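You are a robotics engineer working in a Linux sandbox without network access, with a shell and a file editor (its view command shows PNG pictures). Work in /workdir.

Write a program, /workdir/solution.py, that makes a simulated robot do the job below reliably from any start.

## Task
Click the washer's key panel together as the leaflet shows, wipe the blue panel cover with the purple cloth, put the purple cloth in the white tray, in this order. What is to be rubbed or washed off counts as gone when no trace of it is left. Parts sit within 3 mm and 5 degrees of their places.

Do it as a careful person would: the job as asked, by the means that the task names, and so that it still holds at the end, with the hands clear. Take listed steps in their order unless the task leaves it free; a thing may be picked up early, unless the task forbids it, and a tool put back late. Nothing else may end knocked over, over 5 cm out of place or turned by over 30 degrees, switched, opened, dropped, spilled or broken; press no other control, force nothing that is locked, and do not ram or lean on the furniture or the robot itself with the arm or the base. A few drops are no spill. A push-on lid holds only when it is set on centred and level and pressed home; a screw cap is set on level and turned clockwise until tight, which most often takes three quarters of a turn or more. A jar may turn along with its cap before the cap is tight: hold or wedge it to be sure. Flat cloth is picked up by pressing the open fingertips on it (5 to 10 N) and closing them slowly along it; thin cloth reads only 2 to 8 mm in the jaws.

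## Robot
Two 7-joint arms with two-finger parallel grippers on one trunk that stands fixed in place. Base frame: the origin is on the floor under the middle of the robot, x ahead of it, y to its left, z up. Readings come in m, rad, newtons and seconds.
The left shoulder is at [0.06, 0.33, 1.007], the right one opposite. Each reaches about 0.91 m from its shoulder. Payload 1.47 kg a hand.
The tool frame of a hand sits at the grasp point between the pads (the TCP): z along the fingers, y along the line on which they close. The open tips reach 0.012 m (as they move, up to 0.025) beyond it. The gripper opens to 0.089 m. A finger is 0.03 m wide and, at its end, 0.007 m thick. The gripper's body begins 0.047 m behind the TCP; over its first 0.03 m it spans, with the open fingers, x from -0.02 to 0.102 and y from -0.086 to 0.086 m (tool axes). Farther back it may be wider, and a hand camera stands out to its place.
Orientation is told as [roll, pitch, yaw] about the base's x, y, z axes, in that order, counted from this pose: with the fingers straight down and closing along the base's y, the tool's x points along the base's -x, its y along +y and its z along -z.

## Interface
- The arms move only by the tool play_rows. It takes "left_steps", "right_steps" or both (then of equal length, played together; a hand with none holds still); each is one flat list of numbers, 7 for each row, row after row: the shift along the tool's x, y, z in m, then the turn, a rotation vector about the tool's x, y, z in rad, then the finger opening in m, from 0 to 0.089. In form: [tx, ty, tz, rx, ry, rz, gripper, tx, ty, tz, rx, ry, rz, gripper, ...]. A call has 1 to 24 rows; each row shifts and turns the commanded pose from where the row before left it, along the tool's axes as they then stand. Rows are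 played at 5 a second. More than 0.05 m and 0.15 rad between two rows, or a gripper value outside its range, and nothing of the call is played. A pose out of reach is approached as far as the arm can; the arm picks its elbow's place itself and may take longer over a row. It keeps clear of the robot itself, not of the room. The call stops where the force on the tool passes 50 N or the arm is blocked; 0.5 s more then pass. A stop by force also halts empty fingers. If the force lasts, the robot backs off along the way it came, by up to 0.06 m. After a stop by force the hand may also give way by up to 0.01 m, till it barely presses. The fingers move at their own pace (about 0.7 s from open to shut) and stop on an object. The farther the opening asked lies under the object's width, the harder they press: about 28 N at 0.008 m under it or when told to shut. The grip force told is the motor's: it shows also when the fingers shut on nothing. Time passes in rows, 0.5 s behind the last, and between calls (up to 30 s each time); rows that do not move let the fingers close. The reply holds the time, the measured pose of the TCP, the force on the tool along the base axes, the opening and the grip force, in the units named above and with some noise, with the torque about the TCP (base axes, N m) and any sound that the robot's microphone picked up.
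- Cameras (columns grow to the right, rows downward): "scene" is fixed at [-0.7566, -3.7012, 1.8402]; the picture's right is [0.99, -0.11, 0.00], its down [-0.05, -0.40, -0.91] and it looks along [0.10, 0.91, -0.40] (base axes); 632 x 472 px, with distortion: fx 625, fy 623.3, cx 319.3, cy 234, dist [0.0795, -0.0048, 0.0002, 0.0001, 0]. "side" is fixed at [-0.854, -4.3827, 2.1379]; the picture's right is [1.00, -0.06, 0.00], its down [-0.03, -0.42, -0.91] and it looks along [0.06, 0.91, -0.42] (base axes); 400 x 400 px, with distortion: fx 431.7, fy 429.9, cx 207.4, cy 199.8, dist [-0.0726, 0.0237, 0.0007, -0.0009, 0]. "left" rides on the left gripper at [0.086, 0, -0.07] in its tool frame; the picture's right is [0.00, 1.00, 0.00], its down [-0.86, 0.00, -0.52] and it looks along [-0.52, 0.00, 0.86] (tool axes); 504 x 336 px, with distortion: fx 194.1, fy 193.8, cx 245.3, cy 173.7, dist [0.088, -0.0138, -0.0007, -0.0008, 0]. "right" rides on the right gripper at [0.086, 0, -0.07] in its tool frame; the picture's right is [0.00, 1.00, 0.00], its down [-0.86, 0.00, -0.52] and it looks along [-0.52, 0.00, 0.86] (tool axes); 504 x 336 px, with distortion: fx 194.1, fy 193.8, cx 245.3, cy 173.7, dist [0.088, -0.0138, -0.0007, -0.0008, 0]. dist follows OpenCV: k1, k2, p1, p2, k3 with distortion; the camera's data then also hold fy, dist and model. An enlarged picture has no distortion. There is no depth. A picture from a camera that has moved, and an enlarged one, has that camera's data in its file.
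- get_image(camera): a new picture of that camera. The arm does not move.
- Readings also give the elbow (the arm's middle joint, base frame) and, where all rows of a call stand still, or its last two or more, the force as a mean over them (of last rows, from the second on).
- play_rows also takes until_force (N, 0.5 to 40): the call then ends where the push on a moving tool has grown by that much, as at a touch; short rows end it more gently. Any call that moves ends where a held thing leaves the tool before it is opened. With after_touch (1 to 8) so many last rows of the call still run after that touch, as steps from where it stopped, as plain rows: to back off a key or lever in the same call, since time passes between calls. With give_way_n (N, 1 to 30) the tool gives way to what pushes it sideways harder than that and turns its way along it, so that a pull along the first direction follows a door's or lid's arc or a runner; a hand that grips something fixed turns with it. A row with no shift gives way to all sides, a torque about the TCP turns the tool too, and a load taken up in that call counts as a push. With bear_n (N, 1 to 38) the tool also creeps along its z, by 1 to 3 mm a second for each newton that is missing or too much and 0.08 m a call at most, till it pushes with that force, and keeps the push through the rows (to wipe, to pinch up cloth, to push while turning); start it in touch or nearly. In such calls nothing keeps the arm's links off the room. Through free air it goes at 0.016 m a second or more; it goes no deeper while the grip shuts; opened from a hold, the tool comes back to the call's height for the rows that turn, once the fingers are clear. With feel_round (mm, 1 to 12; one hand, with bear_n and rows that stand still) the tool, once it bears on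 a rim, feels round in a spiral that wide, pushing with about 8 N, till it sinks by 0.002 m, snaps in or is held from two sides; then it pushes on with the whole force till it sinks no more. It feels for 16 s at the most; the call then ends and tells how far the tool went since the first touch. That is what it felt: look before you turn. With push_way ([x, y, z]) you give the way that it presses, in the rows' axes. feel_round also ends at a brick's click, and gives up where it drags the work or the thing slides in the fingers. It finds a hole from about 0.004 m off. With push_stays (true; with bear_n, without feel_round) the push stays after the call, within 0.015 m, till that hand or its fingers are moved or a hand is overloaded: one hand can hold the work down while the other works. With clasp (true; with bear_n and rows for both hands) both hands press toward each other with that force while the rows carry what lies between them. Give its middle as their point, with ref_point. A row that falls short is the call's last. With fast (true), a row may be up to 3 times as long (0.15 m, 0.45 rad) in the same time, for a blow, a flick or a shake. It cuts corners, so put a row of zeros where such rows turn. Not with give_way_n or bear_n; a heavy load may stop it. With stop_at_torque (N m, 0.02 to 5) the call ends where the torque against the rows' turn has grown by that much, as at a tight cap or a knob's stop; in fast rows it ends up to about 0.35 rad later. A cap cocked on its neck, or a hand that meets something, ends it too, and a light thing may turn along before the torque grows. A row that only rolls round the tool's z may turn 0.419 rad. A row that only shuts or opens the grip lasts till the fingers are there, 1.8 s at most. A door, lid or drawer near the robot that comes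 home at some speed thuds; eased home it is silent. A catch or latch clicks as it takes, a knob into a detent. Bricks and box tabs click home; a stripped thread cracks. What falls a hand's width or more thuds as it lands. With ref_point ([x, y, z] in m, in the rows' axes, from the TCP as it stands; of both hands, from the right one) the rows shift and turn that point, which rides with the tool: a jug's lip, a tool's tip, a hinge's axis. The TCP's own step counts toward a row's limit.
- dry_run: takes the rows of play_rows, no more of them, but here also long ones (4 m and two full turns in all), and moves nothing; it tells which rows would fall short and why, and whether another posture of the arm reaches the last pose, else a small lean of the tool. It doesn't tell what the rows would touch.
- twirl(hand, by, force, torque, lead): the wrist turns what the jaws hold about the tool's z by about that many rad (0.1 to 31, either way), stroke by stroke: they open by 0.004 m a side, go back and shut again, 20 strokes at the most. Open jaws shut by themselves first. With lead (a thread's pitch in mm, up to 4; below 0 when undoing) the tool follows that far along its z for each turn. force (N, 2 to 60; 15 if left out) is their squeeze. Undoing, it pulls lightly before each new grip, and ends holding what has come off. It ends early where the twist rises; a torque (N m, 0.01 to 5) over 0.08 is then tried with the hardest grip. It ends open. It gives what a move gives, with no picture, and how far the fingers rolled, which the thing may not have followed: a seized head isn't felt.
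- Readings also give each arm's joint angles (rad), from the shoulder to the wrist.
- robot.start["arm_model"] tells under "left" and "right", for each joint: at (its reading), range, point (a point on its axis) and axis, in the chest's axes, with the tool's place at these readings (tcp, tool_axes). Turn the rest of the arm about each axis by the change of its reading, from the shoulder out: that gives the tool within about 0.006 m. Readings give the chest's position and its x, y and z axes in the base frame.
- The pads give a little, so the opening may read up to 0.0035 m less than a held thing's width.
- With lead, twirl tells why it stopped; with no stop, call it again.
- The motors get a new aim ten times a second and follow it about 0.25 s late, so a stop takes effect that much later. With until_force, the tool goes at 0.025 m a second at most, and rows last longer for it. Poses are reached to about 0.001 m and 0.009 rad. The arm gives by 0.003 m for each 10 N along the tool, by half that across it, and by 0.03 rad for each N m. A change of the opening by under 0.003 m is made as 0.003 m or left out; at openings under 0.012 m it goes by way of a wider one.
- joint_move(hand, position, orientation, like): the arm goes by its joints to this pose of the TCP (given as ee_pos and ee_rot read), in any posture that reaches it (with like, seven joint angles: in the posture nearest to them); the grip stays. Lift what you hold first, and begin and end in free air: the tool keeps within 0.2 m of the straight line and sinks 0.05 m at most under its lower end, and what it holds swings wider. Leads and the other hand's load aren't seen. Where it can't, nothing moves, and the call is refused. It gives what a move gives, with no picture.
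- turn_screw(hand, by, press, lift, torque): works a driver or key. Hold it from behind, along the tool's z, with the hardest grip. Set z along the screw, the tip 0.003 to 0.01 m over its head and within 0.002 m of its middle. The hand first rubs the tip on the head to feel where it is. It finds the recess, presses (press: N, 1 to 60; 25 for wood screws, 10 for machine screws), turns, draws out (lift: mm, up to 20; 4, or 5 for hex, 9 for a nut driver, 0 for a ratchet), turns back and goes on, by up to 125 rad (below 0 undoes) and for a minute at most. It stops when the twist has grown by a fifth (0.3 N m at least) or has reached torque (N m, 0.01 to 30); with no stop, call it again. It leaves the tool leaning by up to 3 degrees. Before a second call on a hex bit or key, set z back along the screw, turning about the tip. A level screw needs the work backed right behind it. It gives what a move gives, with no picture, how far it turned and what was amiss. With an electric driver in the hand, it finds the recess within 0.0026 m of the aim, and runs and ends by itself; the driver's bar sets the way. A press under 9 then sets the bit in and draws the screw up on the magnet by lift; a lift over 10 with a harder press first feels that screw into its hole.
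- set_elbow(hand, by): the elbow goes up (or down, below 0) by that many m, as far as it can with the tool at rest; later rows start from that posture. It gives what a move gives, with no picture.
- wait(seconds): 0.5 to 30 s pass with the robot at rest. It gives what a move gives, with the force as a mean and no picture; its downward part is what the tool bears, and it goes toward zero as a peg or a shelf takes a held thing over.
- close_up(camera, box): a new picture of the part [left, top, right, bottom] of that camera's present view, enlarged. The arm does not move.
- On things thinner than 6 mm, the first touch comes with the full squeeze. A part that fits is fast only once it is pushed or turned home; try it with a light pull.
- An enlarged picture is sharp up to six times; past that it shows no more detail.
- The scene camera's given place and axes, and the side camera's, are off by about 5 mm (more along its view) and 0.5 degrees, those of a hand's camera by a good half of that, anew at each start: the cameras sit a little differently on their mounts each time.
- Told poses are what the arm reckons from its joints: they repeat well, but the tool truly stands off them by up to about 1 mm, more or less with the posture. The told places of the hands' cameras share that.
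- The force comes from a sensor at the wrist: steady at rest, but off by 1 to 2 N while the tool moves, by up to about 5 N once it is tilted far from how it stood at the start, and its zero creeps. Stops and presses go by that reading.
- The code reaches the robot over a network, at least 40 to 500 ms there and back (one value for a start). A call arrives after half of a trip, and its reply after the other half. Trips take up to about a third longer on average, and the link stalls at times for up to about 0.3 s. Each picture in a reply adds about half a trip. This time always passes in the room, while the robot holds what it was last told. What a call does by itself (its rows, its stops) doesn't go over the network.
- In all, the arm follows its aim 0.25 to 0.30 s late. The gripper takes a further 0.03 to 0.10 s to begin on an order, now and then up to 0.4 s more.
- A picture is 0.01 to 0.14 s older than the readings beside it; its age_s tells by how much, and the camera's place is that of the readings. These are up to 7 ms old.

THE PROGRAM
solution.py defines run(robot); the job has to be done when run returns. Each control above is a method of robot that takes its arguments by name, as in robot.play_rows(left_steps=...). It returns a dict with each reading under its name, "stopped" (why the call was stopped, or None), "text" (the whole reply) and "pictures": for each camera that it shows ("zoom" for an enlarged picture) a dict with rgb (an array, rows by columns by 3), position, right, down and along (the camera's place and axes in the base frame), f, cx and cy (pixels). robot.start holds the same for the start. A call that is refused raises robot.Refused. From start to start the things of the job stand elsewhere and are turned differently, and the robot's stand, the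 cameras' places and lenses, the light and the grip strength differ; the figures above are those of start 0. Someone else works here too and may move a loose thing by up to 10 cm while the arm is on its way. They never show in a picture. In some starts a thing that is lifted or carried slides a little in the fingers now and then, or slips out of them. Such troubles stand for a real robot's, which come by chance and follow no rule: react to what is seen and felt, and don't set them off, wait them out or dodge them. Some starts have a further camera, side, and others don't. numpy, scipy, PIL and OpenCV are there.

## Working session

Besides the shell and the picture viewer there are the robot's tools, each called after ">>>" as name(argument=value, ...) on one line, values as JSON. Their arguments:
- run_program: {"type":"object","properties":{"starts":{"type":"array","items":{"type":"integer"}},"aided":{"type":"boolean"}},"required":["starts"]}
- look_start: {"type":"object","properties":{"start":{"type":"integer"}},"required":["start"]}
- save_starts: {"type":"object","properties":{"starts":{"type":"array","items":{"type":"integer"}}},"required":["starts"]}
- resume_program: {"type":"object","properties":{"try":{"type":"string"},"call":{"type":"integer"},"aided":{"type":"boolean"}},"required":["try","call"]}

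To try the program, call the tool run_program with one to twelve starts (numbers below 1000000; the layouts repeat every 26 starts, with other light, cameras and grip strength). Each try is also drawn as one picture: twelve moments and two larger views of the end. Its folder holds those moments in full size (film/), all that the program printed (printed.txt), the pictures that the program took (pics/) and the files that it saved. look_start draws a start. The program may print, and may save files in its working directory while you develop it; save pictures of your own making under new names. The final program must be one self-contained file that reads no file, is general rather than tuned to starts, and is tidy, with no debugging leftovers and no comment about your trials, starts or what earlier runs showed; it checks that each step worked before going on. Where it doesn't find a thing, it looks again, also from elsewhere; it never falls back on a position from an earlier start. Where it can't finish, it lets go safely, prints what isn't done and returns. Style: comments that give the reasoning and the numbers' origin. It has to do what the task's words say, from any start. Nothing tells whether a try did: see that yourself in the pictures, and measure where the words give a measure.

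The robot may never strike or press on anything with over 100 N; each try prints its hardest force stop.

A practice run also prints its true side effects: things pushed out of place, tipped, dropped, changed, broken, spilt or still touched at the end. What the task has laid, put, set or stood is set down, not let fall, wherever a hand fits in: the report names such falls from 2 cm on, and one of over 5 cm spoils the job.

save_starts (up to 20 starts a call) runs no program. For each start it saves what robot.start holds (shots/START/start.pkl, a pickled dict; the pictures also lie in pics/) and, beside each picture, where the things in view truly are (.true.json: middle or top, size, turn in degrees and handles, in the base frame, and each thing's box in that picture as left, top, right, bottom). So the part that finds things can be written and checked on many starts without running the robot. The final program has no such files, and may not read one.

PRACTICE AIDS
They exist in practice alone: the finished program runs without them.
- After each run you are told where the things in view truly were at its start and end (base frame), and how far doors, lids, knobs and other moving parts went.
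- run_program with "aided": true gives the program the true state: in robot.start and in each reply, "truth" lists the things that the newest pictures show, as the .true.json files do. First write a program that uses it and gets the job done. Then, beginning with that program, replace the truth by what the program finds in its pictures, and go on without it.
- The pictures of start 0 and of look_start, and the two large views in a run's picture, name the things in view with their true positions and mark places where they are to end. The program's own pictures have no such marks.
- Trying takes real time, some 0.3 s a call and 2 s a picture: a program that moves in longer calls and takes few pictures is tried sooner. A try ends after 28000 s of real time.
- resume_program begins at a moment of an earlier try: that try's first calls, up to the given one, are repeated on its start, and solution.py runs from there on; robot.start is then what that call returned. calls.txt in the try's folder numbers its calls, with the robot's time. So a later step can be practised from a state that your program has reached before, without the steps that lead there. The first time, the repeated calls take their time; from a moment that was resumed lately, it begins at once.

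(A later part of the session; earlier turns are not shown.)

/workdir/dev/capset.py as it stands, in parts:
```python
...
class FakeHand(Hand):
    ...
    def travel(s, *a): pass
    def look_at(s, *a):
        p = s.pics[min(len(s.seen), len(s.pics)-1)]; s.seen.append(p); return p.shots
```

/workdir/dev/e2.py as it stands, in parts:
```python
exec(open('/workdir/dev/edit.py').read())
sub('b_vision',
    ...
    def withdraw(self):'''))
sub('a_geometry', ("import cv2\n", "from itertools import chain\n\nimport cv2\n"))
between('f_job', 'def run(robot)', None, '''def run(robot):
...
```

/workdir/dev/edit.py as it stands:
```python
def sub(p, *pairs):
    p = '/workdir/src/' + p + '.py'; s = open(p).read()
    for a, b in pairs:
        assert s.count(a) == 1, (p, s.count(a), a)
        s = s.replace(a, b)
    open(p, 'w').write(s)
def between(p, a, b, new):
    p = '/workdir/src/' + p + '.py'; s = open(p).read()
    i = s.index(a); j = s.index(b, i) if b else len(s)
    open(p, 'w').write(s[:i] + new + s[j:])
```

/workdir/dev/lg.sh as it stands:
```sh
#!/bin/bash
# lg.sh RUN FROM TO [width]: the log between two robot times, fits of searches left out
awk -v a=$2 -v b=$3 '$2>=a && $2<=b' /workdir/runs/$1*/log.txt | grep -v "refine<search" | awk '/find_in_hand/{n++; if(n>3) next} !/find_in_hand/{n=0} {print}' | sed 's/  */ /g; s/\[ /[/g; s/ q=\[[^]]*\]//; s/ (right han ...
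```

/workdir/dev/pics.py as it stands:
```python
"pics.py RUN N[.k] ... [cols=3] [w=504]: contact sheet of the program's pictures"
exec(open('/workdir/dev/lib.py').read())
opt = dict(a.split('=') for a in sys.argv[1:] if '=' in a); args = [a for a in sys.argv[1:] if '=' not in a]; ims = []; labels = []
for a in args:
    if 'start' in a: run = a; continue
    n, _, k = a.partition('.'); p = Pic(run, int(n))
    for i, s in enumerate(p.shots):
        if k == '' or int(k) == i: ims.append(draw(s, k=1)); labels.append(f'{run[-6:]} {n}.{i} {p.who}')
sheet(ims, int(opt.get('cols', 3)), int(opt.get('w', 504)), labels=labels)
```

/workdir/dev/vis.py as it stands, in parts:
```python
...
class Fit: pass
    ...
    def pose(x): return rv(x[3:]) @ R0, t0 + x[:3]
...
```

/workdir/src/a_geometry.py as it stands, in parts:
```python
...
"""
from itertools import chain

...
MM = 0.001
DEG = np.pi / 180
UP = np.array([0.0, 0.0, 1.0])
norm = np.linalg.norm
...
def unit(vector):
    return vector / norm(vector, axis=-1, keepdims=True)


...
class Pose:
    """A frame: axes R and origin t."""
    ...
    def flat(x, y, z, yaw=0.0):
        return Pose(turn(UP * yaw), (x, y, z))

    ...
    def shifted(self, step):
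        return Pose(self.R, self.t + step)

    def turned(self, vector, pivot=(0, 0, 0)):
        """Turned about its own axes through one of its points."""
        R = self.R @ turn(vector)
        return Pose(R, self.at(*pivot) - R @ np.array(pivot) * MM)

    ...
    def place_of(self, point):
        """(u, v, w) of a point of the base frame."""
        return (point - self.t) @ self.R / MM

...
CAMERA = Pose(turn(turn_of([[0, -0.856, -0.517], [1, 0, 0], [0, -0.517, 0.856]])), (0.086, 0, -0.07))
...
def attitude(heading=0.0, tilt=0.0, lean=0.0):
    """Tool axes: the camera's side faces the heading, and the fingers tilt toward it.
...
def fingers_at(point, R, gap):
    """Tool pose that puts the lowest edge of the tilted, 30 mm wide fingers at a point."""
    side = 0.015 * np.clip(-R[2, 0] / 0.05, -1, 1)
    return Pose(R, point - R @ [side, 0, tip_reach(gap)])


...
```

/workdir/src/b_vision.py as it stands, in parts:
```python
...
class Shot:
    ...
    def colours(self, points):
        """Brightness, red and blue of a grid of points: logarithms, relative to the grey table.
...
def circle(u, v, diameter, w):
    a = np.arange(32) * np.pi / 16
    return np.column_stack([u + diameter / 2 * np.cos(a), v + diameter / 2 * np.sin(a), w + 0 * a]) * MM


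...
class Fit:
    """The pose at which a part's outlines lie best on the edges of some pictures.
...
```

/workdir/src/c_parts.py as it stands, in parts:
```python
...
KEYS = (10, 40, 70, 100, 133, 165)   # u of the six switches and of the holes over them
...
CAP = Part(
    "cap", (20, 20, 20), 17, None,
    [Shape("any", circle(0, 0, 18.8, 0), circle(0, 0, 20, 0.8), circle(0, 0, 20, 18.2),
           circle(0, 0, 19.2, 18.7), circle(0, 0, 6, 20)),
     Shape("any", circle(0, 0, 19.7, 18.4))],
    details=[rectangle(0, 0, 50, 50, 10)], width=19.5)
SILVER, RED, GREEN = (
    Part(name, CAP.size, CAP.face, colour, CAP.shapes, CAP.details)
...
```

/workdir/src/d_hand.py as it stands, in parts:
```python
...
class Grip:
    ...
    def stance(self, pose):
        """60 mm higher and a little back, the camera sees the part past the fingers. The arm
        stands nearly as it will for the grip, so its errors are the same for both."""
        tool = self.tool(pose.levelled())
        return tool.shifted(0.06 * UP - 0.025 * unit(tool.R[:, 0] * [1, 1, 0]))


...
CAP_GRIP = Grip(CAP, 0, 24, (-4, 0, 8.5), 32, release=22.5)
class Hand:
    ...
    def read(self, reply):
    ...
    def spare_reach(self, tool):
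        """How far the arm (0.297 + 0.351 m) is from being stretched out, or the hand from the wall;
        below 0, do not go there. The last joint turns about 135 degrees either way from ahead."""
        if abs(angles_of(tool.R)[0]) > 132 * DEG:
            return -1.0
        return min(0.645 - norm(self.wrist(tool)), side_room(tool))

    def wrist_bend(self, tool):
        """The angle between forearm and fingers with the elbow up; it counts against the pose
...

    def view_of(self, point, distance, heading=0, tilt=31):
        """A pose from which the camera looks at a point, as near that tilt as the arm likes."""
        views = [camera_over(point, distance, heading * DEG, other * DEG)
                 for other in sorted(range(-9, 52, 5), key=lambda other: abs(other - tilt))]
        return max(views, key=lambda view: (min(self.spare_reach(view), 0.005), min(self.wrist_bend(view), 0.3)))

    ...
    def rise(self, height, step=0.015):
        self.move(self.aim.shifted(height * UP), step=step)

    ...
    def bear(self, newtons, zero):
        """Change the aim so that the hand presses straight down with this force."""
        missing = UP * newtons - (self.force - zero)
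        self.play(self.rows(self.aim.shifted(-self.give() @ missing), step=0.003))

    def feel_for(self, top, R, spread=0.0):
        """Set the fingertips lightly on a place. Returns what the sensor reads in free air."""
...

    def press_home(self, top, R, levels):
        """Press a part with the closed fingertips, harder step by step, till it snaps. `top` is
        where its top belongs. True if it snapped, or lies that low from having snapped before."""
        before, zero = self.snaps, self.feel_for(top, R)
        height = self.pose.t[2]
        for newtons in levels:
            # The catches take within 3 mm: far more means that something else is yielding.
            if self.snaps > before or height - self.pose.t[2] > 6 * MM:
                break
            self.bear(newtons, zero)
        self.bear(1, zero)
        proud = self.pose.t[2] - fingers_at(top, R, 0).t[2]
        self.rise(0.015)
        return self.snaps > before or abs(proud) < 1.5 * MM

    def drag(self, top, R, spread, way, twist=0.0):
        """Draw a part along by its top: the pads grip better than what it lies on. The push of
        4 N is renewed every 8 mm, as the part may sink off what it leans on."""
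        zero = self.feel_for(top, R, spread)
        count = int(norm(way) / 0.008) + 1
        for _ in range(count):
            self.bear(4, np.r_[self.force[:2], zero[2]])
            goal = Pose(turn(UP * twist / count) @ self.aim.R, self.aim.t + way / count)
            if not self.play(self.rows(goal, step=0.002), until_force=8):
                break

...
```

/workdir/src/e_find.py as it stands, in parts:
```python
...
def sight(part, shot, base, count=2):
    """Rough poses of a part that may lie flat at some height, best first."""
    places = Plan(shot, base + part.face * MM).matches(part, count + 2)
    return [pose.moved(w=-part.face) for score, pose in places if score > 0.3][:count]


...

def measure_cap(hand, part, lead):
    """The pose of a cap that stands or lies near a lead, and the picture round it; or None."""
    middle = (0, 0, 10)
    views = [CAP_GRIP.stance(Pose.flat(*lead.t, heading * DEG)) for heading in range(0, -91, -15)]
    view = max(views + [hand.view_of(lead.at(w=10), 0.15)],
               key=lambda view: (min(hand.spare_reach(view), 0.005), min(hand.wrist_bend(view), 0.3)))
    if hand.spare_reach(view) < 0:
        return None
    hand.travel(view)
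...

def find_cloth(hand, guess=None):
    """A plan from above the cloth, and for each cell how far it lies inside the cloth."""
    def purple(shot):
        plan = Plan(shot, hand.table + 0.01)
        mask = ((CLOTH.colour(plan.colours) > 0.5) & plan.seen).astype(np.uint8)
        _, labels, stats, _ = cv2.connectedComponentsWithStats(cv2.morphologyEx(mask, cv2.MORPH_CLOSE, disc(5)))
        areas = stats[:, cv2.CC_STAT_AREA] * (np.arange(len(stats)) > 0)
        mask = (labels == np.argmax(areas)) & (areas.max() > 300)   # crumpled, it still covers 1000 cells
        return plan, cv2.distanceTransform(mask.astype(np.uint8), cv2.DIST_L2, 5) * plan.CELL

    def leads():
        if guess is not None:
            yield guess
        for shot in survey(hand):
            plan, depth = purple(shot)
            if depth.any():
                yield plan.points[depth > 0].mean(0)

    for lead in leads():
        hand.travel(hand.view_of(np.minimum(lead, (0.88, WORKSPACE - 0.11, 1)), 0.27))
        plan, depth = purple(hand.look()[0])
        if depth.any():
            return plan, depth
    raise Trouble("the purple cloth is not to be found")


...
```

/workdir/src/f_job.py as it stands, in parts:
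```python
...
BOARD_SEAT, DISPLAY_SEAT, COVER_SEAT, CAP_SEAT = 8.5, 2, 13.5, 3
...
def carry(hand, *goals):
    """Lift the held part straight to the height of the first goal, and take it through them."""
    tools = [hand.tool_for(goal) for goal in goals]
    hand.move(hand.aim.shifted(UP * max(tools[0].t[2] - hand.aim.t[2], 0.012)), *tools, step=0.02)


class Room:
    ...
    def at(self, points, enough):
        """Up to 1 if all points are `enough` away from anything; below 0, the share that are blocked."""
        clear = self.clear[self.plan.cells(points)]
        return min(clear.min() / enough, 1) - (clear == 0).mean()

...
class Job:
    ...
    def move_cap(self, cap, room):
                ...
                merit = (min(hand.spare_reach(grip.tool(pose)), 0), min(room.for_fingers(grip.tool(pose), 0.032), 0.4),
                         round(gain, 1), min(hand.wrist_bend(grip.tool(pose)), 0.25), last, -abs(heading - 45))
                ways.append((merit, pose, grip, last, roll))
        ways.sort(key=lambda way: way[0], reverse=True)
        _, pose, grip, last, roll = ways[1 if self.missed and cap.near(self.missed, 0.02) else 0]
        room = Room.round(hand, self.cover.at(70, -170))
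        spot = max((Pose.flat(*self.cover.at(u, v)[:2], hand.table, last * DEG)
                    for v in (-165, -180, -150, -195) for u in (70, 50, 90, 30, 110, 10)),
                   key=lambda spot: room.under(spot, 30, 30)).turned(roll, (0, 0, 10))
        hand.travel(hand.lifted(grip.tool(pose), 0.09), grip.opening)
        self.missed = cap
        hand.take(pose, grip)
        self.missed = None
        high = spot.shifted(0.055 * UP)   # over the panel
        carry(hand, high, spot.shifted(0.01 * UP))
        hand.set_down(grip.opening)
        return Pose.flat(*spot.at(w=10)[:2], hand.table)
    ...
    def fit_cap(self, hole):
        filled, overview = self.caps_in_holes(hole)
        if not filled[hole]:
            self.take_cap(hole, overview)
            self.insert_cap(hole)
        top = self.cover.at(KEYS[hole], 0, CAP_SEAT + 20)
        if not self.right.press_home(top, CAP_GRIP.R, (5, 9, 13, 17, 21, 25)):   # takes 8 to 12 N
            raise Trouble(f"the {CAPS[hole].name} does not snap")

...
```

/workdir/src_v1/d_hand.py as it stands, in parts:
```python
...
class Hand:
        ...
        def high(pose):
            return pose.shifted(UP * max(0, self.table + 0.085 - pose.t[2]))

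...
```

```bash
cd /workdir && for r in 034_start46 034_start52 035_start57 035_start65; do grep -E "travel<feel_for|feel_for<press_home n=3" runs/$r/log.txt | sed 's/  */ /g; s/\[ /[/g' | awk '{match($0, /p=\[[^]]*\]/); s=substr($0,RSTART+3,RLENGTH-4); split(s,a," "); if ($0 ~ /travel/) t=a[3]-11; else printf "%.1f ", a[3]-t}'; echo; done
cat > /tmp/e1.py <<'EOF'
exec(open('/workdir/dev/edit.py').read())
between('e_find', 'def measure_cap(', 'def find_cloth(', '''def other_end(cap):
    return cap.turned([np.pi, 0, 0], CAP_MIDDLE)


def shows_socket(shot, cap):
    """Whether the end that should be the dome has the socket: a spot 5.5 mm across that is darker
    than what lies round it on nearly all sides. A socket scores over 0.4, a dome under 0.1."""
    steps = np.arange(-5, 5.1, 0.5) * MM
    centres = np.stack(np.meshgrid(steps, steps, [0]), -1).reshape(-1, 1, 3)

    def ring(diameter):   # in the cap's brightest colour, where glare matters least
        light, red, blue = np.moveaxis(shot.colours(cap.carry(centres + circle(0, 0, diameter, 20))), -1, 0)
        return light - (red + blue) / 3 + np.maximum(np.maximum(red, blue), 0)

    return np.percentile(ring(9) - ring(4), 20, axis=1).max() > 0.22


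def look_at_end(hand, cap):
    """Look at an end of a lying cap from 140 mm beyond it, with the cap in the upper half of the
    picture, where no finger hides it. Returns the cap with that end up, and the picture."""
    ways = []
    for end in (cap, other_end(cap)):
        eye = end.at(w=160) + 0.19 * UP
        for heading, tilt in product((0, 45, -45, 90, -90), (31, 16, 46, 1)):
            R = attitude(heading * DEG, tilt * DEG)
            view = Pose(R, eye - R @ CAMERA.t)
            right, down, ahead = (view @ CAMERA).place_of(end.t)
            if abs(right) < 0.9 * ahead and -0.65 * ahead < down < 0.05 * ahead:
                ways.append((end, view))
    end, view = max(ways, key=lambda way: hand.ease(way[1]))
    hand.travel(view)
    shot = hand.look_at(CAP, end)[1]
    return Fit(CAP.shapes[:1], end, [shot], (0.3, 3, 3, 8, 1, 0.05), (4, 2, 1.2, 0.6), CAP_MIDDLE).pose, shot


def measure_cap(hand, part, lead):
    """The pose of a cap that stands or lies near a lead, and the picture round it; or None.

    From above a lying cap is a square: it takes two views to tell which way it lies, and how high.
    """
    views = [CAP_GRIP.stance(Pose.flat(*lead.t, heading * DEG)) for heading in range(0, -91, -15)]
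    view = max(views + [hand.view_of(lead.at(w=10), 0.19)], key=hand.ease)
    if hand.spare_reach(view) < 0:
        return None
    shots = []
    for back in (0.06, 0):
        hand.travel(view.shifted(-back * unit(view.R[:, 0] * [1, 1, 0])))
        wide, shot = hand.look_at(part, lead)
        shots.append(shot)
    fits = []
    for height in (0, 12, -12):   # the jig's ledge is 12 mm high
        for start in sorted(sight(part, shot, lead.t[2] + height * MM), key=lambda cap: norm(cap.t - lead.t))[:1]:
            lying = [start.turned(UP * yaw * DEG).turned([0, np.pi / 2, 0], CAP_MIDDLE) for yaw in range(0, 360, 30)]
            fits += [Fit(part.shapes[:1], pose, shots, slack, (4, 2, 1.2, 0.6), CAP_MIDDLE) for pose, slack in
                     [(start, (5, 5, 2, 0.05, 0.05, 0.05))] + [(pose, (2, 5, 5, 20, 3, 0.05)) for pose in lying]]
        if any(fit.share > 0.85 for fit in fits):
            break
    fit = max(fits, key=lambda fit: fit.closeness, default=None)
    if not fit or fit.share < 0.6:
        return None
    cap = fit.pose
    if cap.slant > 45 * DEG:
        cap, shot = look_at_end(hand, cap)
    return other_end(cap) if shows_socket(shot, cap) else cap, wide


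''')
sub('a_geometry', ('from itertools import chain', 'from itertools import chain, product'))
sub('c_parts', ('''SILVER, RED, GREEN = (''', '''CAP_MIDDLE = (0, 0, 10)
SILVER, RED, GREEN = ('''))
sub('d_hand', ('''    def view_of(self, point, distance, heading=0, tilt=31):''', '''    def ease(self, tool):
        """Ranks poses: first by reach, then by the wrist's bend; easy ones rank alike."""
        return min(self.spare_reach(tool), 0.005), min(self.wrist_bend(tool), 0.3)

    def view_of(self, point, distance, heading=0, tilt=31):'''),
 ('''max(views, key=lambda view: (min(self.spare_reach(view), 0.005), min(self.wrist_bend(view), 0.3)))''', 'max(views, key=self.ease)'))
between('d_hand', '    def press_home(', '    def drag(', '''    def press_home(self, top, R, levels):
        """Press a part with the closed fingertips, harder step by step, till it snaps; True if it did.

        `top` is where its top belongs. If it was that low from the first touch on, and bears the
        whole force in silence, it had snapped before.
        """
        before, zero = self.snaps, self.feel_for(top, R)
        height = self.pose.t[2]
        for newtons in levels:
            # The catches take within 2 mm: far more means that something else is yielding.
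            if self.snaps > before or height - self.pose.t[2] > 4 * MM:
                break
            self.bear(newtons, zero)
        self.bear(1, zero)
        off = np.array([height, self.pose.t[2]]) - fingers_at(top, R, 0).t[2]
        self.rise(0.015)
        return self.snaps > before or abs(off).max() < 2.5 * MM

''')
sub('f_job', ('top = self.cover.at(KEYS[hole], 0, CAP_SEAT + 20)', 'top = self.cover.at(KEYS[hole], 0, CAP_SEAT + 19)'),
  (".turned(roll, (0, 0, 10))", ".turned(roll, CAP_MIDDLE)"))
EOF
python /tmp/e1.py; python dev/names.py
```

```text
2.4 1.7 0.0 0.4 -0.2 0.8 0.3 0.2 
2.4 1.6 -0.8 -1.1 -0.3 -0.8 0.3 -0.5 
2.6 2.3 -0.8 -1.1 -0.9 -0.7 -0.2 -0.3 
1.8 2.0 -1.2 -0.7 -1.0 7.4 5.0 3.2 4.2 0.1 0.5 
undefined set()
unused {'truth'}
unknown attrs {'CELL', '__dict__'} stored unused {'number'}
long lines [(1379, 121), (1477, 123), (1600, 122), (1625, 189), (1628, 127), (1644, 198), (1646, 291), (1653, 168), (1654, 168), (1665, 152), (1686, 187)]
```

```bash
cd /workdir && sed -i 's/abs(off).max() < 2.5 \* MM/abs(off).max() < 3.5 * MM/' src/d_hand.py && grep -A14 "STAGED DROP cover" runs/035_start56/printed.txt; dev/lg.sh 035_start56 470 600 230 | grep -v "fit other" | head -70
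```

```text
[494] STAGED DROP cover 10 [721.6  79.7 813.4] [179.9 -29.9 -90.1]
[496]   the blue cover slipped out of the fingers
[586]   the fingers met something on the way to the blue cover
[631]   the blue cover had to be slid clear first
[648]   the fingers met something on the way to the blue cover
[696]   the blue cover had to be slid clear first
[713]   the fingers met something on the way to the blue cover
[758]   the blue cover had to be slid clear first
[775]   the fingers met something on the way to the blue cover
[819]   the blue cover had to be slid clear first
[836]   the fingers met something on the way to the blue cover
[880]   the blue cover had to be slid clear first
[898]   the fingers met something on the way to the blue cover
[900] Giving up: 12 tries have failed. Not done: the cover on the shell, the silver cap in hole 1, the silver cap in hole 2, the silver cap in hole 3, the silver cap in hole 4, the red cap in hole 5, the green cap in hole 6, the check of the caps, the cover wiped, the cloth in the tray.
 213 471.1 L travel<survey n=7 p=[583.4 80. 955.5] a=[-0.1 30.7 0.2] d=[0.3 0. 0.2] gap=88.8 F=[0. 0. 0.4] e=0.26
 214 471.1 PIC 54 left survey<leads []
 215 478.5 L travel<find n=17 p=[542.3 91. 828. ] a=[-90.3 30.3 0.3] d=[-0.4 -0.4 0.5] gap=88.8 F=[0.3 0. 0.1] e=0.27
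 217 478.5 PIC 55 left find<fit_cover [(332, 504)]
 218 481.4 L travel<find n=7 p=[593.2 90.9 827.2] a=[-90.1 30. -0.1] d=[0.5 -0.5 -0.3] gap=88.8 F=[-0.1 0. 0.4] e=0.26
 220 481.4 PIC 56 left find<fit_cover [(332, 504)]
 220 481.4 fit cover refine<find [591.8 33.9 739.4] [0.1 -0.1 -90.3] moved [-0.2 -0.6 -0.1] [0.1 -0.1 -0.1] share 0.95 lost 0 n 1732
 220 481.4 fit cover refine<find [591.8 33.9 739.4] [0.1 -0.1 -90.3] moved [0. 0. -0.2] [0.1 -0.1 0. ] share 0.95 lost 0 n 1733
 221 484.2 L take<pick_up n=4 p=[591.6 66. 791.4] a=[-90.1 30. -0.1] d=[-0.4 -0.6 -0. ] gap=74.8 F=[0.3 0.1 0.6] e=0.25
 222 486.1 L touch<take n=6 p=[591.9 66.5 767.9] a=[-90.1 30. -0.1] d=[0.1 0.2 0.5] gap=74.8 F=[0.7 0.4 0.2] e=0.25
 223 487.3 L take<pick_up n=2 p=[591.8 66.6 767.9] a=[-90.1 30. -0.1] d=[-0. 0.3 0.5] gap=74.8 F=[0.3 0.4 0.3] e=0.25
 224 489.2 L jaws<take n=4 p=[591.6 66.6 766.7] a=[-90.1 30. -0.1] d=[-0.2 0.3 -0.7] gap=56.8 F=[0.3 0.4 0.4] e=0.25
 225 492.2 L carry<fit_cover n=11 p=[721.6 79.5 813.2] a=[-90.1 29.9 -0.2] d=[-0.5 -0.1 -0.2] gap=56.8 F=[0.1 0. -0.7] e=0.25
 226 494.0 L carry<fit_cover n=4 p=[721.6 79.7 813.4] a=[-90.1 29.9 -0.1] d=[-0.5 0.1 -0. ] gap=63.6 F=[0. 0.2 0.2] e=0.25
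 226 494.0 ##### STAGED DROP cover 10 [721.6 79.7 813.4] [179.9 -29.9 -90.1]
 227 495.9 L carry<fit_cover n=4 p=[721.6 79.8 813.6] a=[-90.1 29.9 -0.2] d=[-0.5 0.2 0.2] gap=16.8 F=[0. 0.5 0.6] e=0.25
 227 495.9 ##### the blue cover slipped out of the fingers
 228 497.7 L withdraw<insist n=5 p=[721.9 79.8 829.4] a=[-90.1 29.9 -0.1] d=[-0.2 0.2 -0.2] gap=16.0 F=[0.2 0. -1. ] e=0.26
 229 501.5 L travel<measure_shell n=15 p=[721.7 50.8 850.8] a=[0.1 30.9 -0.3] d=[-0.5 0.1 0.2] gap=88.8 F=[-0.1 -0.3 0.4] e=0.12
 232 501.5 PIC 57 left measure_shell<fit_cover [(332, 504), (332, 504)]
 232 501.5 fit shell measure_shell<fit_cover [759.8 50.9 750.7] [-0.1 -0.1 -90. ] moved [-0.2 0.3 -0.3] [-0.1 -0.1 -0. ] share 0.55 lost 0 n 730
 233 506.9 L travel<find n=17 p=[542.4 91.5 826.9] a=[-90.5 30.1 0.3] d=[0.3 -0.1 -0.5] gap=88.8 F=[0. 0.2 0.1] e=0.27
 235 506.9 PIC 58 left find<fit_cover [(332, 504)]
 236 509.8 L travel<find n=7 p=[592.8 91.3 827.4] a=[-90.4 29.9 0.1] d=[0.7 -0.3 -0. ] gap=88.8 F=[0. 0.2 0.1] e=0.26
 238 509.8 PIC 59 left find<fit_cover [(332, 504)]
 238 509.8 fit cover refine<find [591.8 33.9 739.4] [0. 0. -90.3] moved [0. 0. 0.] [0. 0. 0.] share 0.00 lost 5 n 0
 239 544.3 L travel<survey n=15 p=[582.9 80.3 955.4] a=[-0.1 30.8 0.3] d=[-0.2 0.3 0.1] gap=88.8 F=[0. 0.1 -0.3] e=0.24
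 240 544.3 PIC 60 left survey<leads []
 242 577.7 L travel<find n=18 p=[666.3 104.8 846.6] a=[-89.5 30.1 0.1] d=[-1.5 0.1 0.7] gap=88.8 F=[0. 0. 0.1] e=0.31
 244 577.7 PIC 61 left find<fit_cover [(332, 504)]
 245 580.2 L travel<find n=5 p=[716.9 104.5 846.3] a=[-88.9 30.1 -0.1] d=[-0.9 -0.2 0.4] gap=88.8 F=[0.2 0. -0.3] e=0.30
 247 580.2 PIC 62 left find<fit_cover [(332, 504)]
 247 580.2 fit cover refine<find [718.8 47.2 757.4] [41.5 -0.2 -89.1] moved [-0.1 -0.4 -0.4] [-0.1 -0.4 0.1] share 0.93 lost 0 n 1776
 248 584.6 L take<pick_up n=13 p=[683.7 79.8 796.3] a=[-110.1 22.1 45.8] d=[-0.1 0.3 0.1] gap=74.8 F=[-0.1 0.6 0.4] e=0.39
 249 586.5 L touch<take n=6 p=[693.4 79.7 785.7] a=[-110.1 22. 45.7] d=[0. 0. 0.] gap=74.8 F=[-0.3 0.7 0.4] e=0.39 stopped in row 6 
 249 586.5 ##### the fingers met something on the way to the blue cover
 250 588.8 L withdraw<insist n=8 p=[692.8 79.8 829.1] a=[-110.1 22.1 45.8] d=[-0.6 0.1 -0.5] gap=74.8 F=[0.3 0.2 0.2] e=0.38
 251 594.4 L travel<measure_shell n=24 p=[722.7 51. 849.4] a=[0.1 31. -0.4] d=[0.1 0.1 -1. ] gap=88.8 F=[0.2 0.3 -0.1] e=0.11
 254 594.4 PIC 63 left measure_shell<fit_cover [(332, 504), (332, 504)]
 254 594.4 fit shell measure_shell<fit_cover [759.8 50.7 750.9] [-0.1 -0.1 -90. ] moved [0.3 -0. 0.2] [-0.1 -0.1 -0. ] share 0.58 lost 0 n 769
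 255 599.3 L travel<find n=15 p=[667.3 105.2 845.9] a=[-89. 30. 0.] d=[-0.6 0.3 0.5] gap=88.8 F=[0.6 0. 0.2] e=0.23
 257 599.3 PIC 64 left find<fit_cover [(332, 504)]
```

```bash
cd /workdir && dev/lg.sh 035_start56 600 650 230 | grep -v "fit other" | head -40; python dev/pics.py 035_start56 57.0 60 62.0 66 035_start60 40 41 cols=3 w=504;  grep -A14 "STAGED DROP display" runs/035_start60/printed.txt; grep -E "PIC" runs/035_start60/log.txt | sed -n 28,60p | cut -c1-100
```

```text
 258 601.7 L travel<find n=5 p=[717.4 104. 844.9] a=[-89. 30. 0.] d=[-0.5 -0.9 -0.5] gap=88.8 F=[-0.4 0.1 -0.2] e=0.24
 260 601.7 PIC 65 left find<fit_cover [(332, 504)]
 260 601.7 fit cover refine<find [718.8 47. 757. ] [41.4 -0.4 -89.1] moved [0.2 -0.3 -0.3] [-0.1 -0.1 0.1] share 0.94 lost 0 n 1773
 261 606.3 L travel<round n=15 p=[681.5 46.6 935.2] a=[-0.4 30.8 0.3] d=[-0.3 -0.4 -0.1] gap=88.8 F=[0. 0.2 -0.1] e=0.12
 262 606.3 PIC 66 left round<slide_clear []
 263 609.1 L travel<feel_for n=8 p=[710.3 59.3 806.3] a=[-0.1 30.2 0.1] d=[0.1 0.4 -0.6] gap=0.0 F=[0.3 0.4 0.2] e=0.11
 264 610.1 L feel_for<drag n=1 p=[710.3 59.3 806.4] a=[-0.1 30.2 0.1] d=[0.1 0.2 -0.2] gap=0.0 F=[0.5 0.3 0.2] e=0.11
 265 612.1 L touch<feel_for n=22 p=[710.3 59.4 803.8] a=[-0.1 30.2 0.1] d=[0. 0. 0.] gap=0.0 F=[0. 0.5 0.7] e=0.11 stopped in row 6 
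 266 613.5 L feel_for<drag n=3 p=[710.6 59.3 804.1] a=[-0.1 30.2 0.1] d=[0.3 -0.1 0.3] gap=0.0 F=[0.3 0.6 0.1] e=0.11
 267 615.2 L bear<drag n=5 p=[709.9 59.2 803.2] a=[-0. 30.4 -0.2] d=[0.8 -0.7 3.3] gap=0.0 F=[0.4 0.9 3.5] e=0.11
 268 617.4 L drag<slide_clear n=7 p=[702.2 59.5 799.9] a=[-0.1 30. -0.1] d=[0.6 -0.3 -0. ] gap=0.0 F=[0.7 0.2 -0.3] e=0.11
 269 619.1 L bear<drag n=5 p=[700.7 59.7 796.3] a=[-0.1 30.2 -0.1] d=[0.4 -0.6 0.5] gap=0.0 F=[-0.5 -0.3 2. ] e=0.11
 270 621.3 L drag<slide_clear n=7 p=[693.1 59.8 795.7] a=[-0.1 30. -0.1] d=[0.3 -0.4 -0.1] gap=0.0 F=[0. 0.3 0. ] e=0.11
 271 623.1 L bear<drag n=5 p=[692.1 60.8 791.5] a=[-0.1 30. -0.1] d=[0.5 0.1 -0.4] gap=0.0 F=[-0.1 0.4 0.1] e=0.11
 272 625.2 L drag<slide_clear n=7 p=[685.1 60.5 791.5] a=[-0.1 30. -0.1] d=[1. -0.1 -0.4] gap=0.0 F=[0. 0. -0.2] e=0.11
 273 627.0 L bear<drag n=5 p=[683.8 61.4 787.8] a=[-0.1 30. -0.1] d=[1. 0.2 -0.1] gap=0.0 F=[-0.1 -0.1 0. ] e=0.11
 274 629.1 L drag<slide_clear n=7 p=[676.4 61.5 787.4] a=[-0.1 30. -0.1] d=[1.1 0.5 -0.5] gap=0.0 F=[-0.1 -0.1 -0.1] e=0.11
 275 630.9 L rise<slide_clear n=5 p=[676.1 61.2 807.6] a=[-0.1 30. -0.1] d=[0.8 0.2 -0.3] gap=0.0 F=[-0.3 0.1 -0.1] e=0.11
 275 630.9 ##### the blue cover had to be slid clear first
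 276 632.9 L withdraw<insist n=6 p=[675.9 61.5 829. ] a=[-0.1 30. -0.1] d=[0.2 0.4 -0.6] gap=0.0 F=[0.3 0.2 -0.2] e=0.11
 277 634.6 L travel<measure_shell n=5 p=[722.8 50.4 849.9] a=[0.1 30.9 -0.3] d=[0.3 -0.3 -0.7] gap=88.8 F=[0.1 0.4 0.2] e=0.11
 280 634.6 PIC 67 left measure_shell<fit_cover [(332, 504), (332, 504)]
 280 634.6 fit shell measure_shell<fit_cover [759.8 50.8 750.8] [-0.1 -0.1 -90. ] moved [-0.1 -0. -0.1] [-0.1 -0.1 0. ] share 0.56 lost 0 n 735
 281 639.5 L travel<find n=15 p=[668.2 105.3 845.2] a=[-89.2 30.1 0.1] d=[0.3 0.6 0.2] gap=88.8 F=[-0.2 0.1 -0.2] e=0.25
 283 639.5 PIC 68 left find<fit_cover [(332, 504)]
 284 642.0 L travel<find n=5 p=[717.3 104.5 845.6] a=[-89.1 29.9 -0. ] d=[-0.6 -0.2 0.6] gap=88.8 F=[0.2 0.2 -0.2] e=0.25
 286 642.0 PIC 69 left find<fit_cover [(332, 504)]
 286 642.0 fit cover refine<find [719.3 47.1 757.5] [41.6 -0.2 -89.3] moved [-0.1 0.7 0. ] [0.2 0.1 -0.2] share 0.93 lost 0 n 1747
 287 646.4 L take<pick_up n=13 p=[684.3 79.7 796.1] a=[-110.1 21.9 45.7] d=[-0. 0.2 -0.2] gap=74.8 F=[-0.4 0. 0.2] e=0.15
 288 648.2 L touch<take n=6 p=[693.3 80. 785.6] a=[-110.1 21.9 45.6] d=[0. 0. 0.] gap=74.8 F=[-0.8 0.4 1.5] e=0.15 stopped in row 5 
 288 648.2 ##### the fingers met something on the way to the blue cover
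[213] STAGED DROP displayR 13 [ 670.2 -113.5  801. ] [180.  -10.   89.8]
[215]   the black display slipped out of the fingers
[353]   the black display is not to be found within the right hand's reach
[519]   the black display is not to be found within the right hand's reach
[594]   the black display is not to be found within the right hand's reach
[670]   the black display is not to be found within the right hand's reach
[753]   the black display is not to be found within the right hand's reach
[836]   the black display is not to be found within the right hand's reach
[946]   the black display is not to be found within the right hand's reach
[1046]   the black display is not to be found within the right hand's reach
[1139]   the black display is not to be found within the right hand's reach
[1222]   the black display is not to be found within the right hand's reach
[1296]   the black display is not to be found within the right hand's reach
[1296] Giving up: 12 tries have failed. Not done: the display on its header, the cover on the shell, the silver cap in hole 1, the silver cap in hole 2, the silver cap in hole 3, the silver cap in hole 4, the red cap in hole 5, the green cap in hole 6, the check of the caps, the cover wiped, the cloth in the tray.
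  94  149.9 PIC 28 left find<fit_board []
  98  158.0 PIC 29 right round<hand_over_display []
 100  161.0 PIC 30 right survey<leads []
 103  186.3 PIC 31 right find<hand_over_display [(332, 504)]
 107  190.8 PIC 32 right find<hand_over_display [(332, 504)]
 119  221.3 PIC 33 right round<hand_over_display []
 122  224.9 PIC 34 right find<hand_over_display [(332, 504)]
 126  229.4 PIC 35 right find<hand_over_display [(332, 504)]
 129  257.6 PIC 36 right survey<leads []
 131  284.9 PIC 37 right survey<leads []
 133  307.9 PIC 38 right survey<leads []
 135  329.2 PIC 39 right survey<leads []
 137  352.7 PIC 40 right survey<leads []
 140  382.3 PIC 41 right round<hand_over_display []
 143  385.8 PIC 42 right find<hand_over_display [(332, 504)]
 147  390.4 PIC 43 right find<hand_over_display [(332, 504)]
 150  416.3 PIC 44 right survey<leads []
 152  442.9 PIC 45 right survey<leads []
 154  470.7 PIC 46 right survey<leads []
 156  496.8 PIC 47 right survey<leads []
 158  519.1 PIC 48 right survey<leads []
 161  532.8 PIC 49 right round<hand_over_display []
 164  536.1 PIC 50 right find<hand_over_display [(332, 504)]
 168  540.8 PIC 51 right find<hand_over_display [(332, 504)]
 171  552.5 PIC 52 right survey<leads []
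 173  562.5 PIC 53 right survey<leads []
 175  572.7 PIC 54 right survey<leads []
 177  582.0 PIC 55 right survey<leads []
 179  593.5 PIC 56 right survey<leads []
 182  608.1 PIC 57 right round<hand_over_display []
 185  611.5 PIC 58 right find<hand_over_display [(332, 504)]
 189  615.9 PIC 59 right find<hand_over_display [(332, 504)]
 192  628.7 PIC 60 right survey<leads []
```

View /workdir/pics/a.png

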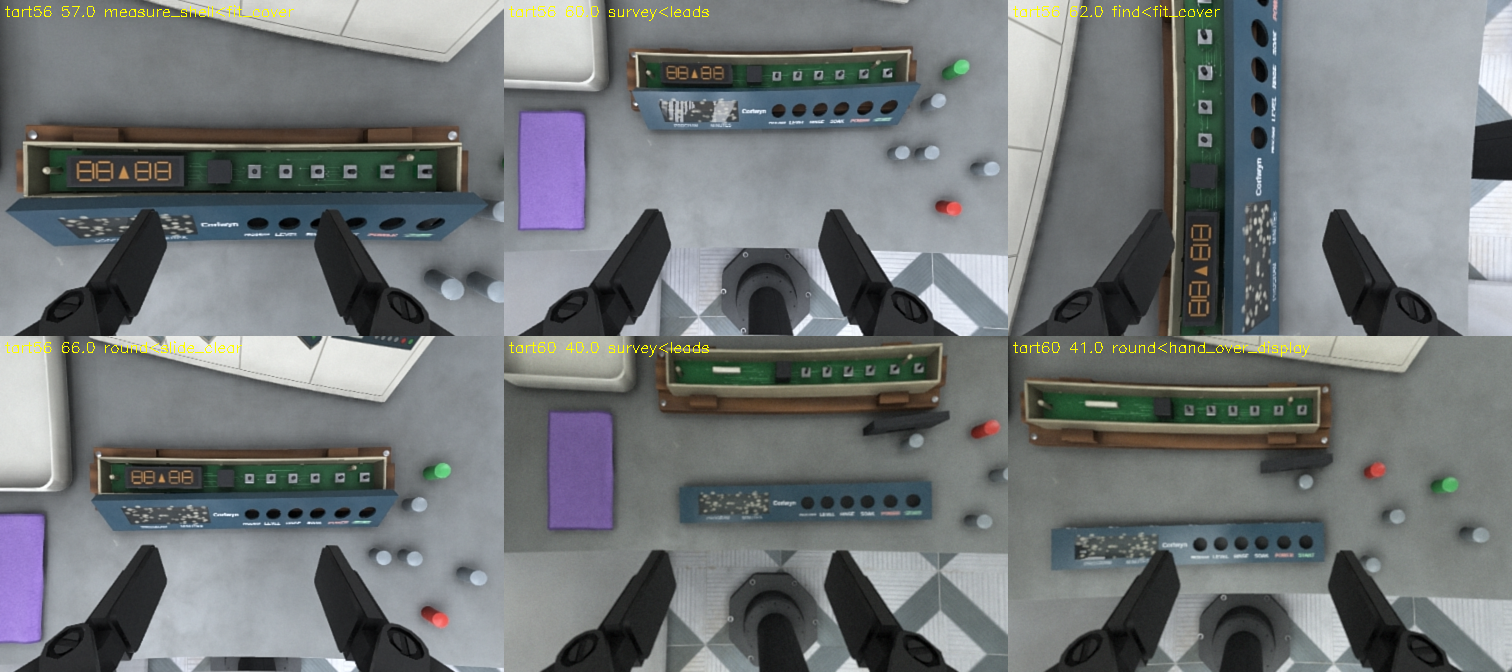

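```bash
cd /workdir && grep -A14 "STAGED DROP cloth" runs/035_start65/printed.txt; dev/lg.sh 035_start65 1440 1580 200 | grep -v "fit other" | head -60; grep -A8 "STAGED DROP cloth" runs/035_start57/printed.txt
```

```text
[1461] STAGED DROP cloth 62 [776.5 312.9 935.4] [179.9 -31.    0. ]
[1463]   the purple cloth slipped out of the fingers
[1551]   the white tray is not to be found within the left hand's reach
[1636] Done: the cloth in the tray
 783 1440.0 L travel<smudges n=7 p=[676.1 182.9 891.4] a=[-90.1 25.8 -0.3] d=[-0.1 -0.1 1.5] gap=6.4 F=[0.2 -0.8 -1.3] e=0.35
 785 1440.0 PIC 131 left smudges<wipe [(332, 504)]
 786 1442.4 L travel<smudges n=6 p=[762.1 272.6 890.6] a=[-90.4 26.1 -0.1] d=[0.3 0.2 0.7] gap=6.4 F=[0.1 -0.5 -1.2] e=0.37
 788 1442.4 PIC 132 left smudges<wipe [(332, 504)]
 789 1445.0 L travel<smudges n=7 p=[641.9 183.5 889.2] a=[-90.3 25.7 0. ] d=[0.7 0.3 -0.7] gap=6.4 F=[0.4 -0.7 -1.4] e=0.35
 791 1445.0 PIC 133 left smudges<wipe [(332, 504)]
 791 1445.0 ROWS {'board': 17, 'displayR': 33, 'display': 13, 'cover': 21, 'cap': 386, 'cloth': 40}
 791 1445.0 ##### Done: the cover wiped
 792 1449.2 L travel<survey n=15 p=[583.1 80.1 956.1] a=[0.2 31.1 -0.1] d=[0. 0.1 0.1] gap=6.4 F=[0.1 -0.7 -1.1] e=0.29
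 793 1449.2 PIC 134 left survey<leads []
 794 1452.9 L travel<find n=9 p=[742.7 295.4 936.1] a=[0.2 31.1 -0.1] d=[-0.2 -0.6 0.2] gap=6.4 F=[0. -0.7 -1.4] e=0.33
 795 1452.9 PIC 135 left find<stow_cloth []
 796 1455.0 L travel<find n=5 p=[792.6 296.3 935.5] a=[0.2 31.1 -0.1] d=[-0.3 0.3 -0.4] gap=6.4 F=[0.1 -0.7 -1.2] e=0.33
 797 1455.0 PIC 136 left find<stow_cloth []
 797 1455.0 fit tray refine<find [859. 369.9 736.5] [-1.5 2.7 -179.1] moved [-9.1 -3.8 -3.7] [-1.5 2.7 0.8] share 0.55 lost 0 n 392
 797 1455.0 fit tray refine<find [858.8 370.2 739.7] [0. 0.1 180. ] moved [-1.2 -1.1 -0.6] [0. 0.1 -0.9] share 0.64 lost 0 n 454
 798 1457.6 L travel<find n=4 p=[751.9 313.1 935.5] a=[-0. 31. -0.1] d=[0.1 0.2 -0. ] gap=6.4 F=[0.2 -0.9 -1.3] e=0.33
 799 1457.6 PIC 137 left find<stow_cloth []
 800 1458.9 L travel<find n=1 p=[776.7 313. 935.8] a=[0. 30.9 -0.1] d=[-0.2 0.1 0.3] gap=6.4 F=[0. -1. -1.1] e=0.33
 801 1460.8 L travel<find n=4 p=[776.5 312.9 935.4] a=[0. 31. -0.1] d=[-0.4 -0. -0.1] gap=36.4 F=[0. -0.9 -1.3] e=0.33
 801 1460.8 ##### STAGED DROP cloth 62 [776.5 312.9 935.4] [179.9 -31. 0. ]
 802 1462.7 L travel<find n=4 p=[776.5 313. 935.4] a=[0. 31. -0.1] d=[-0.4 0.1 -0.1] gap=0.0 F=[0. -0.7 -1.2] e=0.33
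 802 1462.7 ##### the purple cloth slipped out of the fingers
 803 1465.4 L travel<survey n=10 p=[583. 79.9 956.6] a=[-0. 31.1 -0. ] d=[-0.1 -0.1 0.6] gap=88.4 F=[0.1 -0.7 -1.2] e=0.29
 804 1465.4 PIC 138 left survey<leads []
 805 1468.5 L travel<find_cloth n=10 p=[771.2 315.5 915.7] a=[0. 31.1 0. ] d=[-0.5 -0.5 -0.3] gap=88.4 F=[0.2 -0.9 -1.3] e=0.33
 806 1468.5 PIC 139 left find_cloth<take_cloth []
 807 1472.4 L travel<take_cloth n=11 p=[807.8 305.2 824.1] a=[-30. 14.8 -0. ] d=[0.1 0. -0.1] gap=59.5 F=[0.1 -0.5 -1. ] e=0.35
 808 1477.0 L touch<pinch n=25 p=[807.6 304.6 774.5] a=[-30. 14.8 0.1] d=[0. 0. 0.] gap=59.5 F=[-0.3 -0.8 0.8] e=0.35 stopped in row 19
 809 1478.9 L pinch<take_cloth n=6 p=[810.7 305.5 771.6] a=[-30. 15. 0.7] d=[3.1 0.9 -2.9] gap=60.5 F=[-0.3 0.2 5.7] e=0.35
 810 1485.4 L pinch<take_cloth n=23 p=[810.7 306.4 776.2] a=[-29.5 15. 0.6] d=[3.1 1.8 1.7] gap=12.7 F=[-1.3 0.2 7.9] e=0.35
 811 1487.5 L rise<pinch n=7 p=[808.5 304.5 793. ] a=[-30. 14.6 -0.3] d=[0.2 -2. -1. ] gap=12.0 F=[0.3 -0.1 -2.9] e=0.35
 812 1490.0 L rise<pinch n=9 p=[807.8 305.4 908.5] a=[-30.4 15. -0.1] d=[-0.6 -0.1 -0. ] gap=12.0 F=[0. -0.8 -2.7] e=0.35
 813 1492.9 L travel<survey n=11 p=[583.2 79.9 955.9] a=[0.1 31. -0.2] d=[0.1 -0.1 -0.1] gap=12.0 F=[-0.1 -0.9 -2.9] e=0.29
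 814 1492.9 PIC 140 left survey<leads []
 815 1506.4 L travel<survey n=8 p=[683.8 260. 955.8] a=[-0.1 30.9 0.1] d=[0.7 0. -0.2] gap=12.0 F=[0.2 -0.8 -2.8] e=0.32
 816 1506.4 PIC 141 left survey<leads []
 817 1522.7 L travel<survey n=12 p=[582.6 -100.5 956.4] a=[-0.1 30.9 0.1] d=[-0.5 -0.5 0.4] gap=12.0 F=[0.1 -0.8 -2.8] e=0.21
 818 1522.7 PIC 142 left survey<leads []
 819 1538.8 L travel<survey n=8 p=[723.4 49.9 956.4] a=[-0.1 31.1 -0. ] d=[0.3 -0.1 0.4] gap=12.0 F=[-0.1 -0.6 -2.9] e=0.25
 820 1538.8 PIC 143 left survey<leads []
 821 1551.2 L travel<survey n=10 p=[523. 280. 955.4] a=[0. 31.1 0. ] d=[-0.1 0. -0.6] gap=12.0 F=[-0.2 -1.1 -3. ] e=0.34
 822 1551.2 PIC 144 left survey<leads []
 822 1551.2 ##### the white tray is not to be found within the left hand's reach
 823 1564.4 L withdraw<insist n=20 p=[801.7 305.1 975.2] a=[-29.9 14.9 0.1] d=[-0.6 0.5 -0.5] gap=11.6 F=[-0.2 -0.5 -2.5] e=0.33
 824 1567.7 L withdraw<insist n=13 p=[807. 304.5 794.2] a=[-29.8 15. 0.1] d=[-0.6 -0.1 -0.3] gap=11.6 F=[-0.5 -0.3 -2. ] e=0.32
 825 1570.0 L touch<withdraw n=9 p=[808.5 304.3 778.4] a=[-29.9 14.9 0.2] d=[0. 0. 0.] gap=11.6 F=[-0.6 -0.3 -1.1] e=0.32 stopped in row 8 
 826 1571.8 L jaws<release n=4 p=[807.8 304.3 778.4] a=[-29.9 14.9 0.2] d=[-0.7 0. 0. ] gap=46.8 F=[-0.1 -0.6 -0.9] e=0.32
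 827 1574.4 L withdraw<insist n=9 p=[808.2 304.3 831.1] a=[-29.9 14.9 0.2] d=[-0.3 0. 0.8] gap=46.8 F=[-0.3 -0.6 -1.2] e=0.32
 828 1577.3 L travel<survey n=11 p=[581.8 82. 957.4] a=[-0.3 30.9 -0.1] d=[-1.3 2. 1.4] gap=88.8 F=[-0.2 -0.9 -1.4] e=0.28
 829 1577.3 PIC 145 left survey<leads []
[1210] STAGED DROP cloth 64 [731.8 250.  889.8] [179.9 -25.8 -90.3]
[1212]   the purple cloth slipped out of the fingers
[1237]   the left arm cannot get where it should
[1517] Done: the cover wiped
[1555] Done: the cloth in the tray
```

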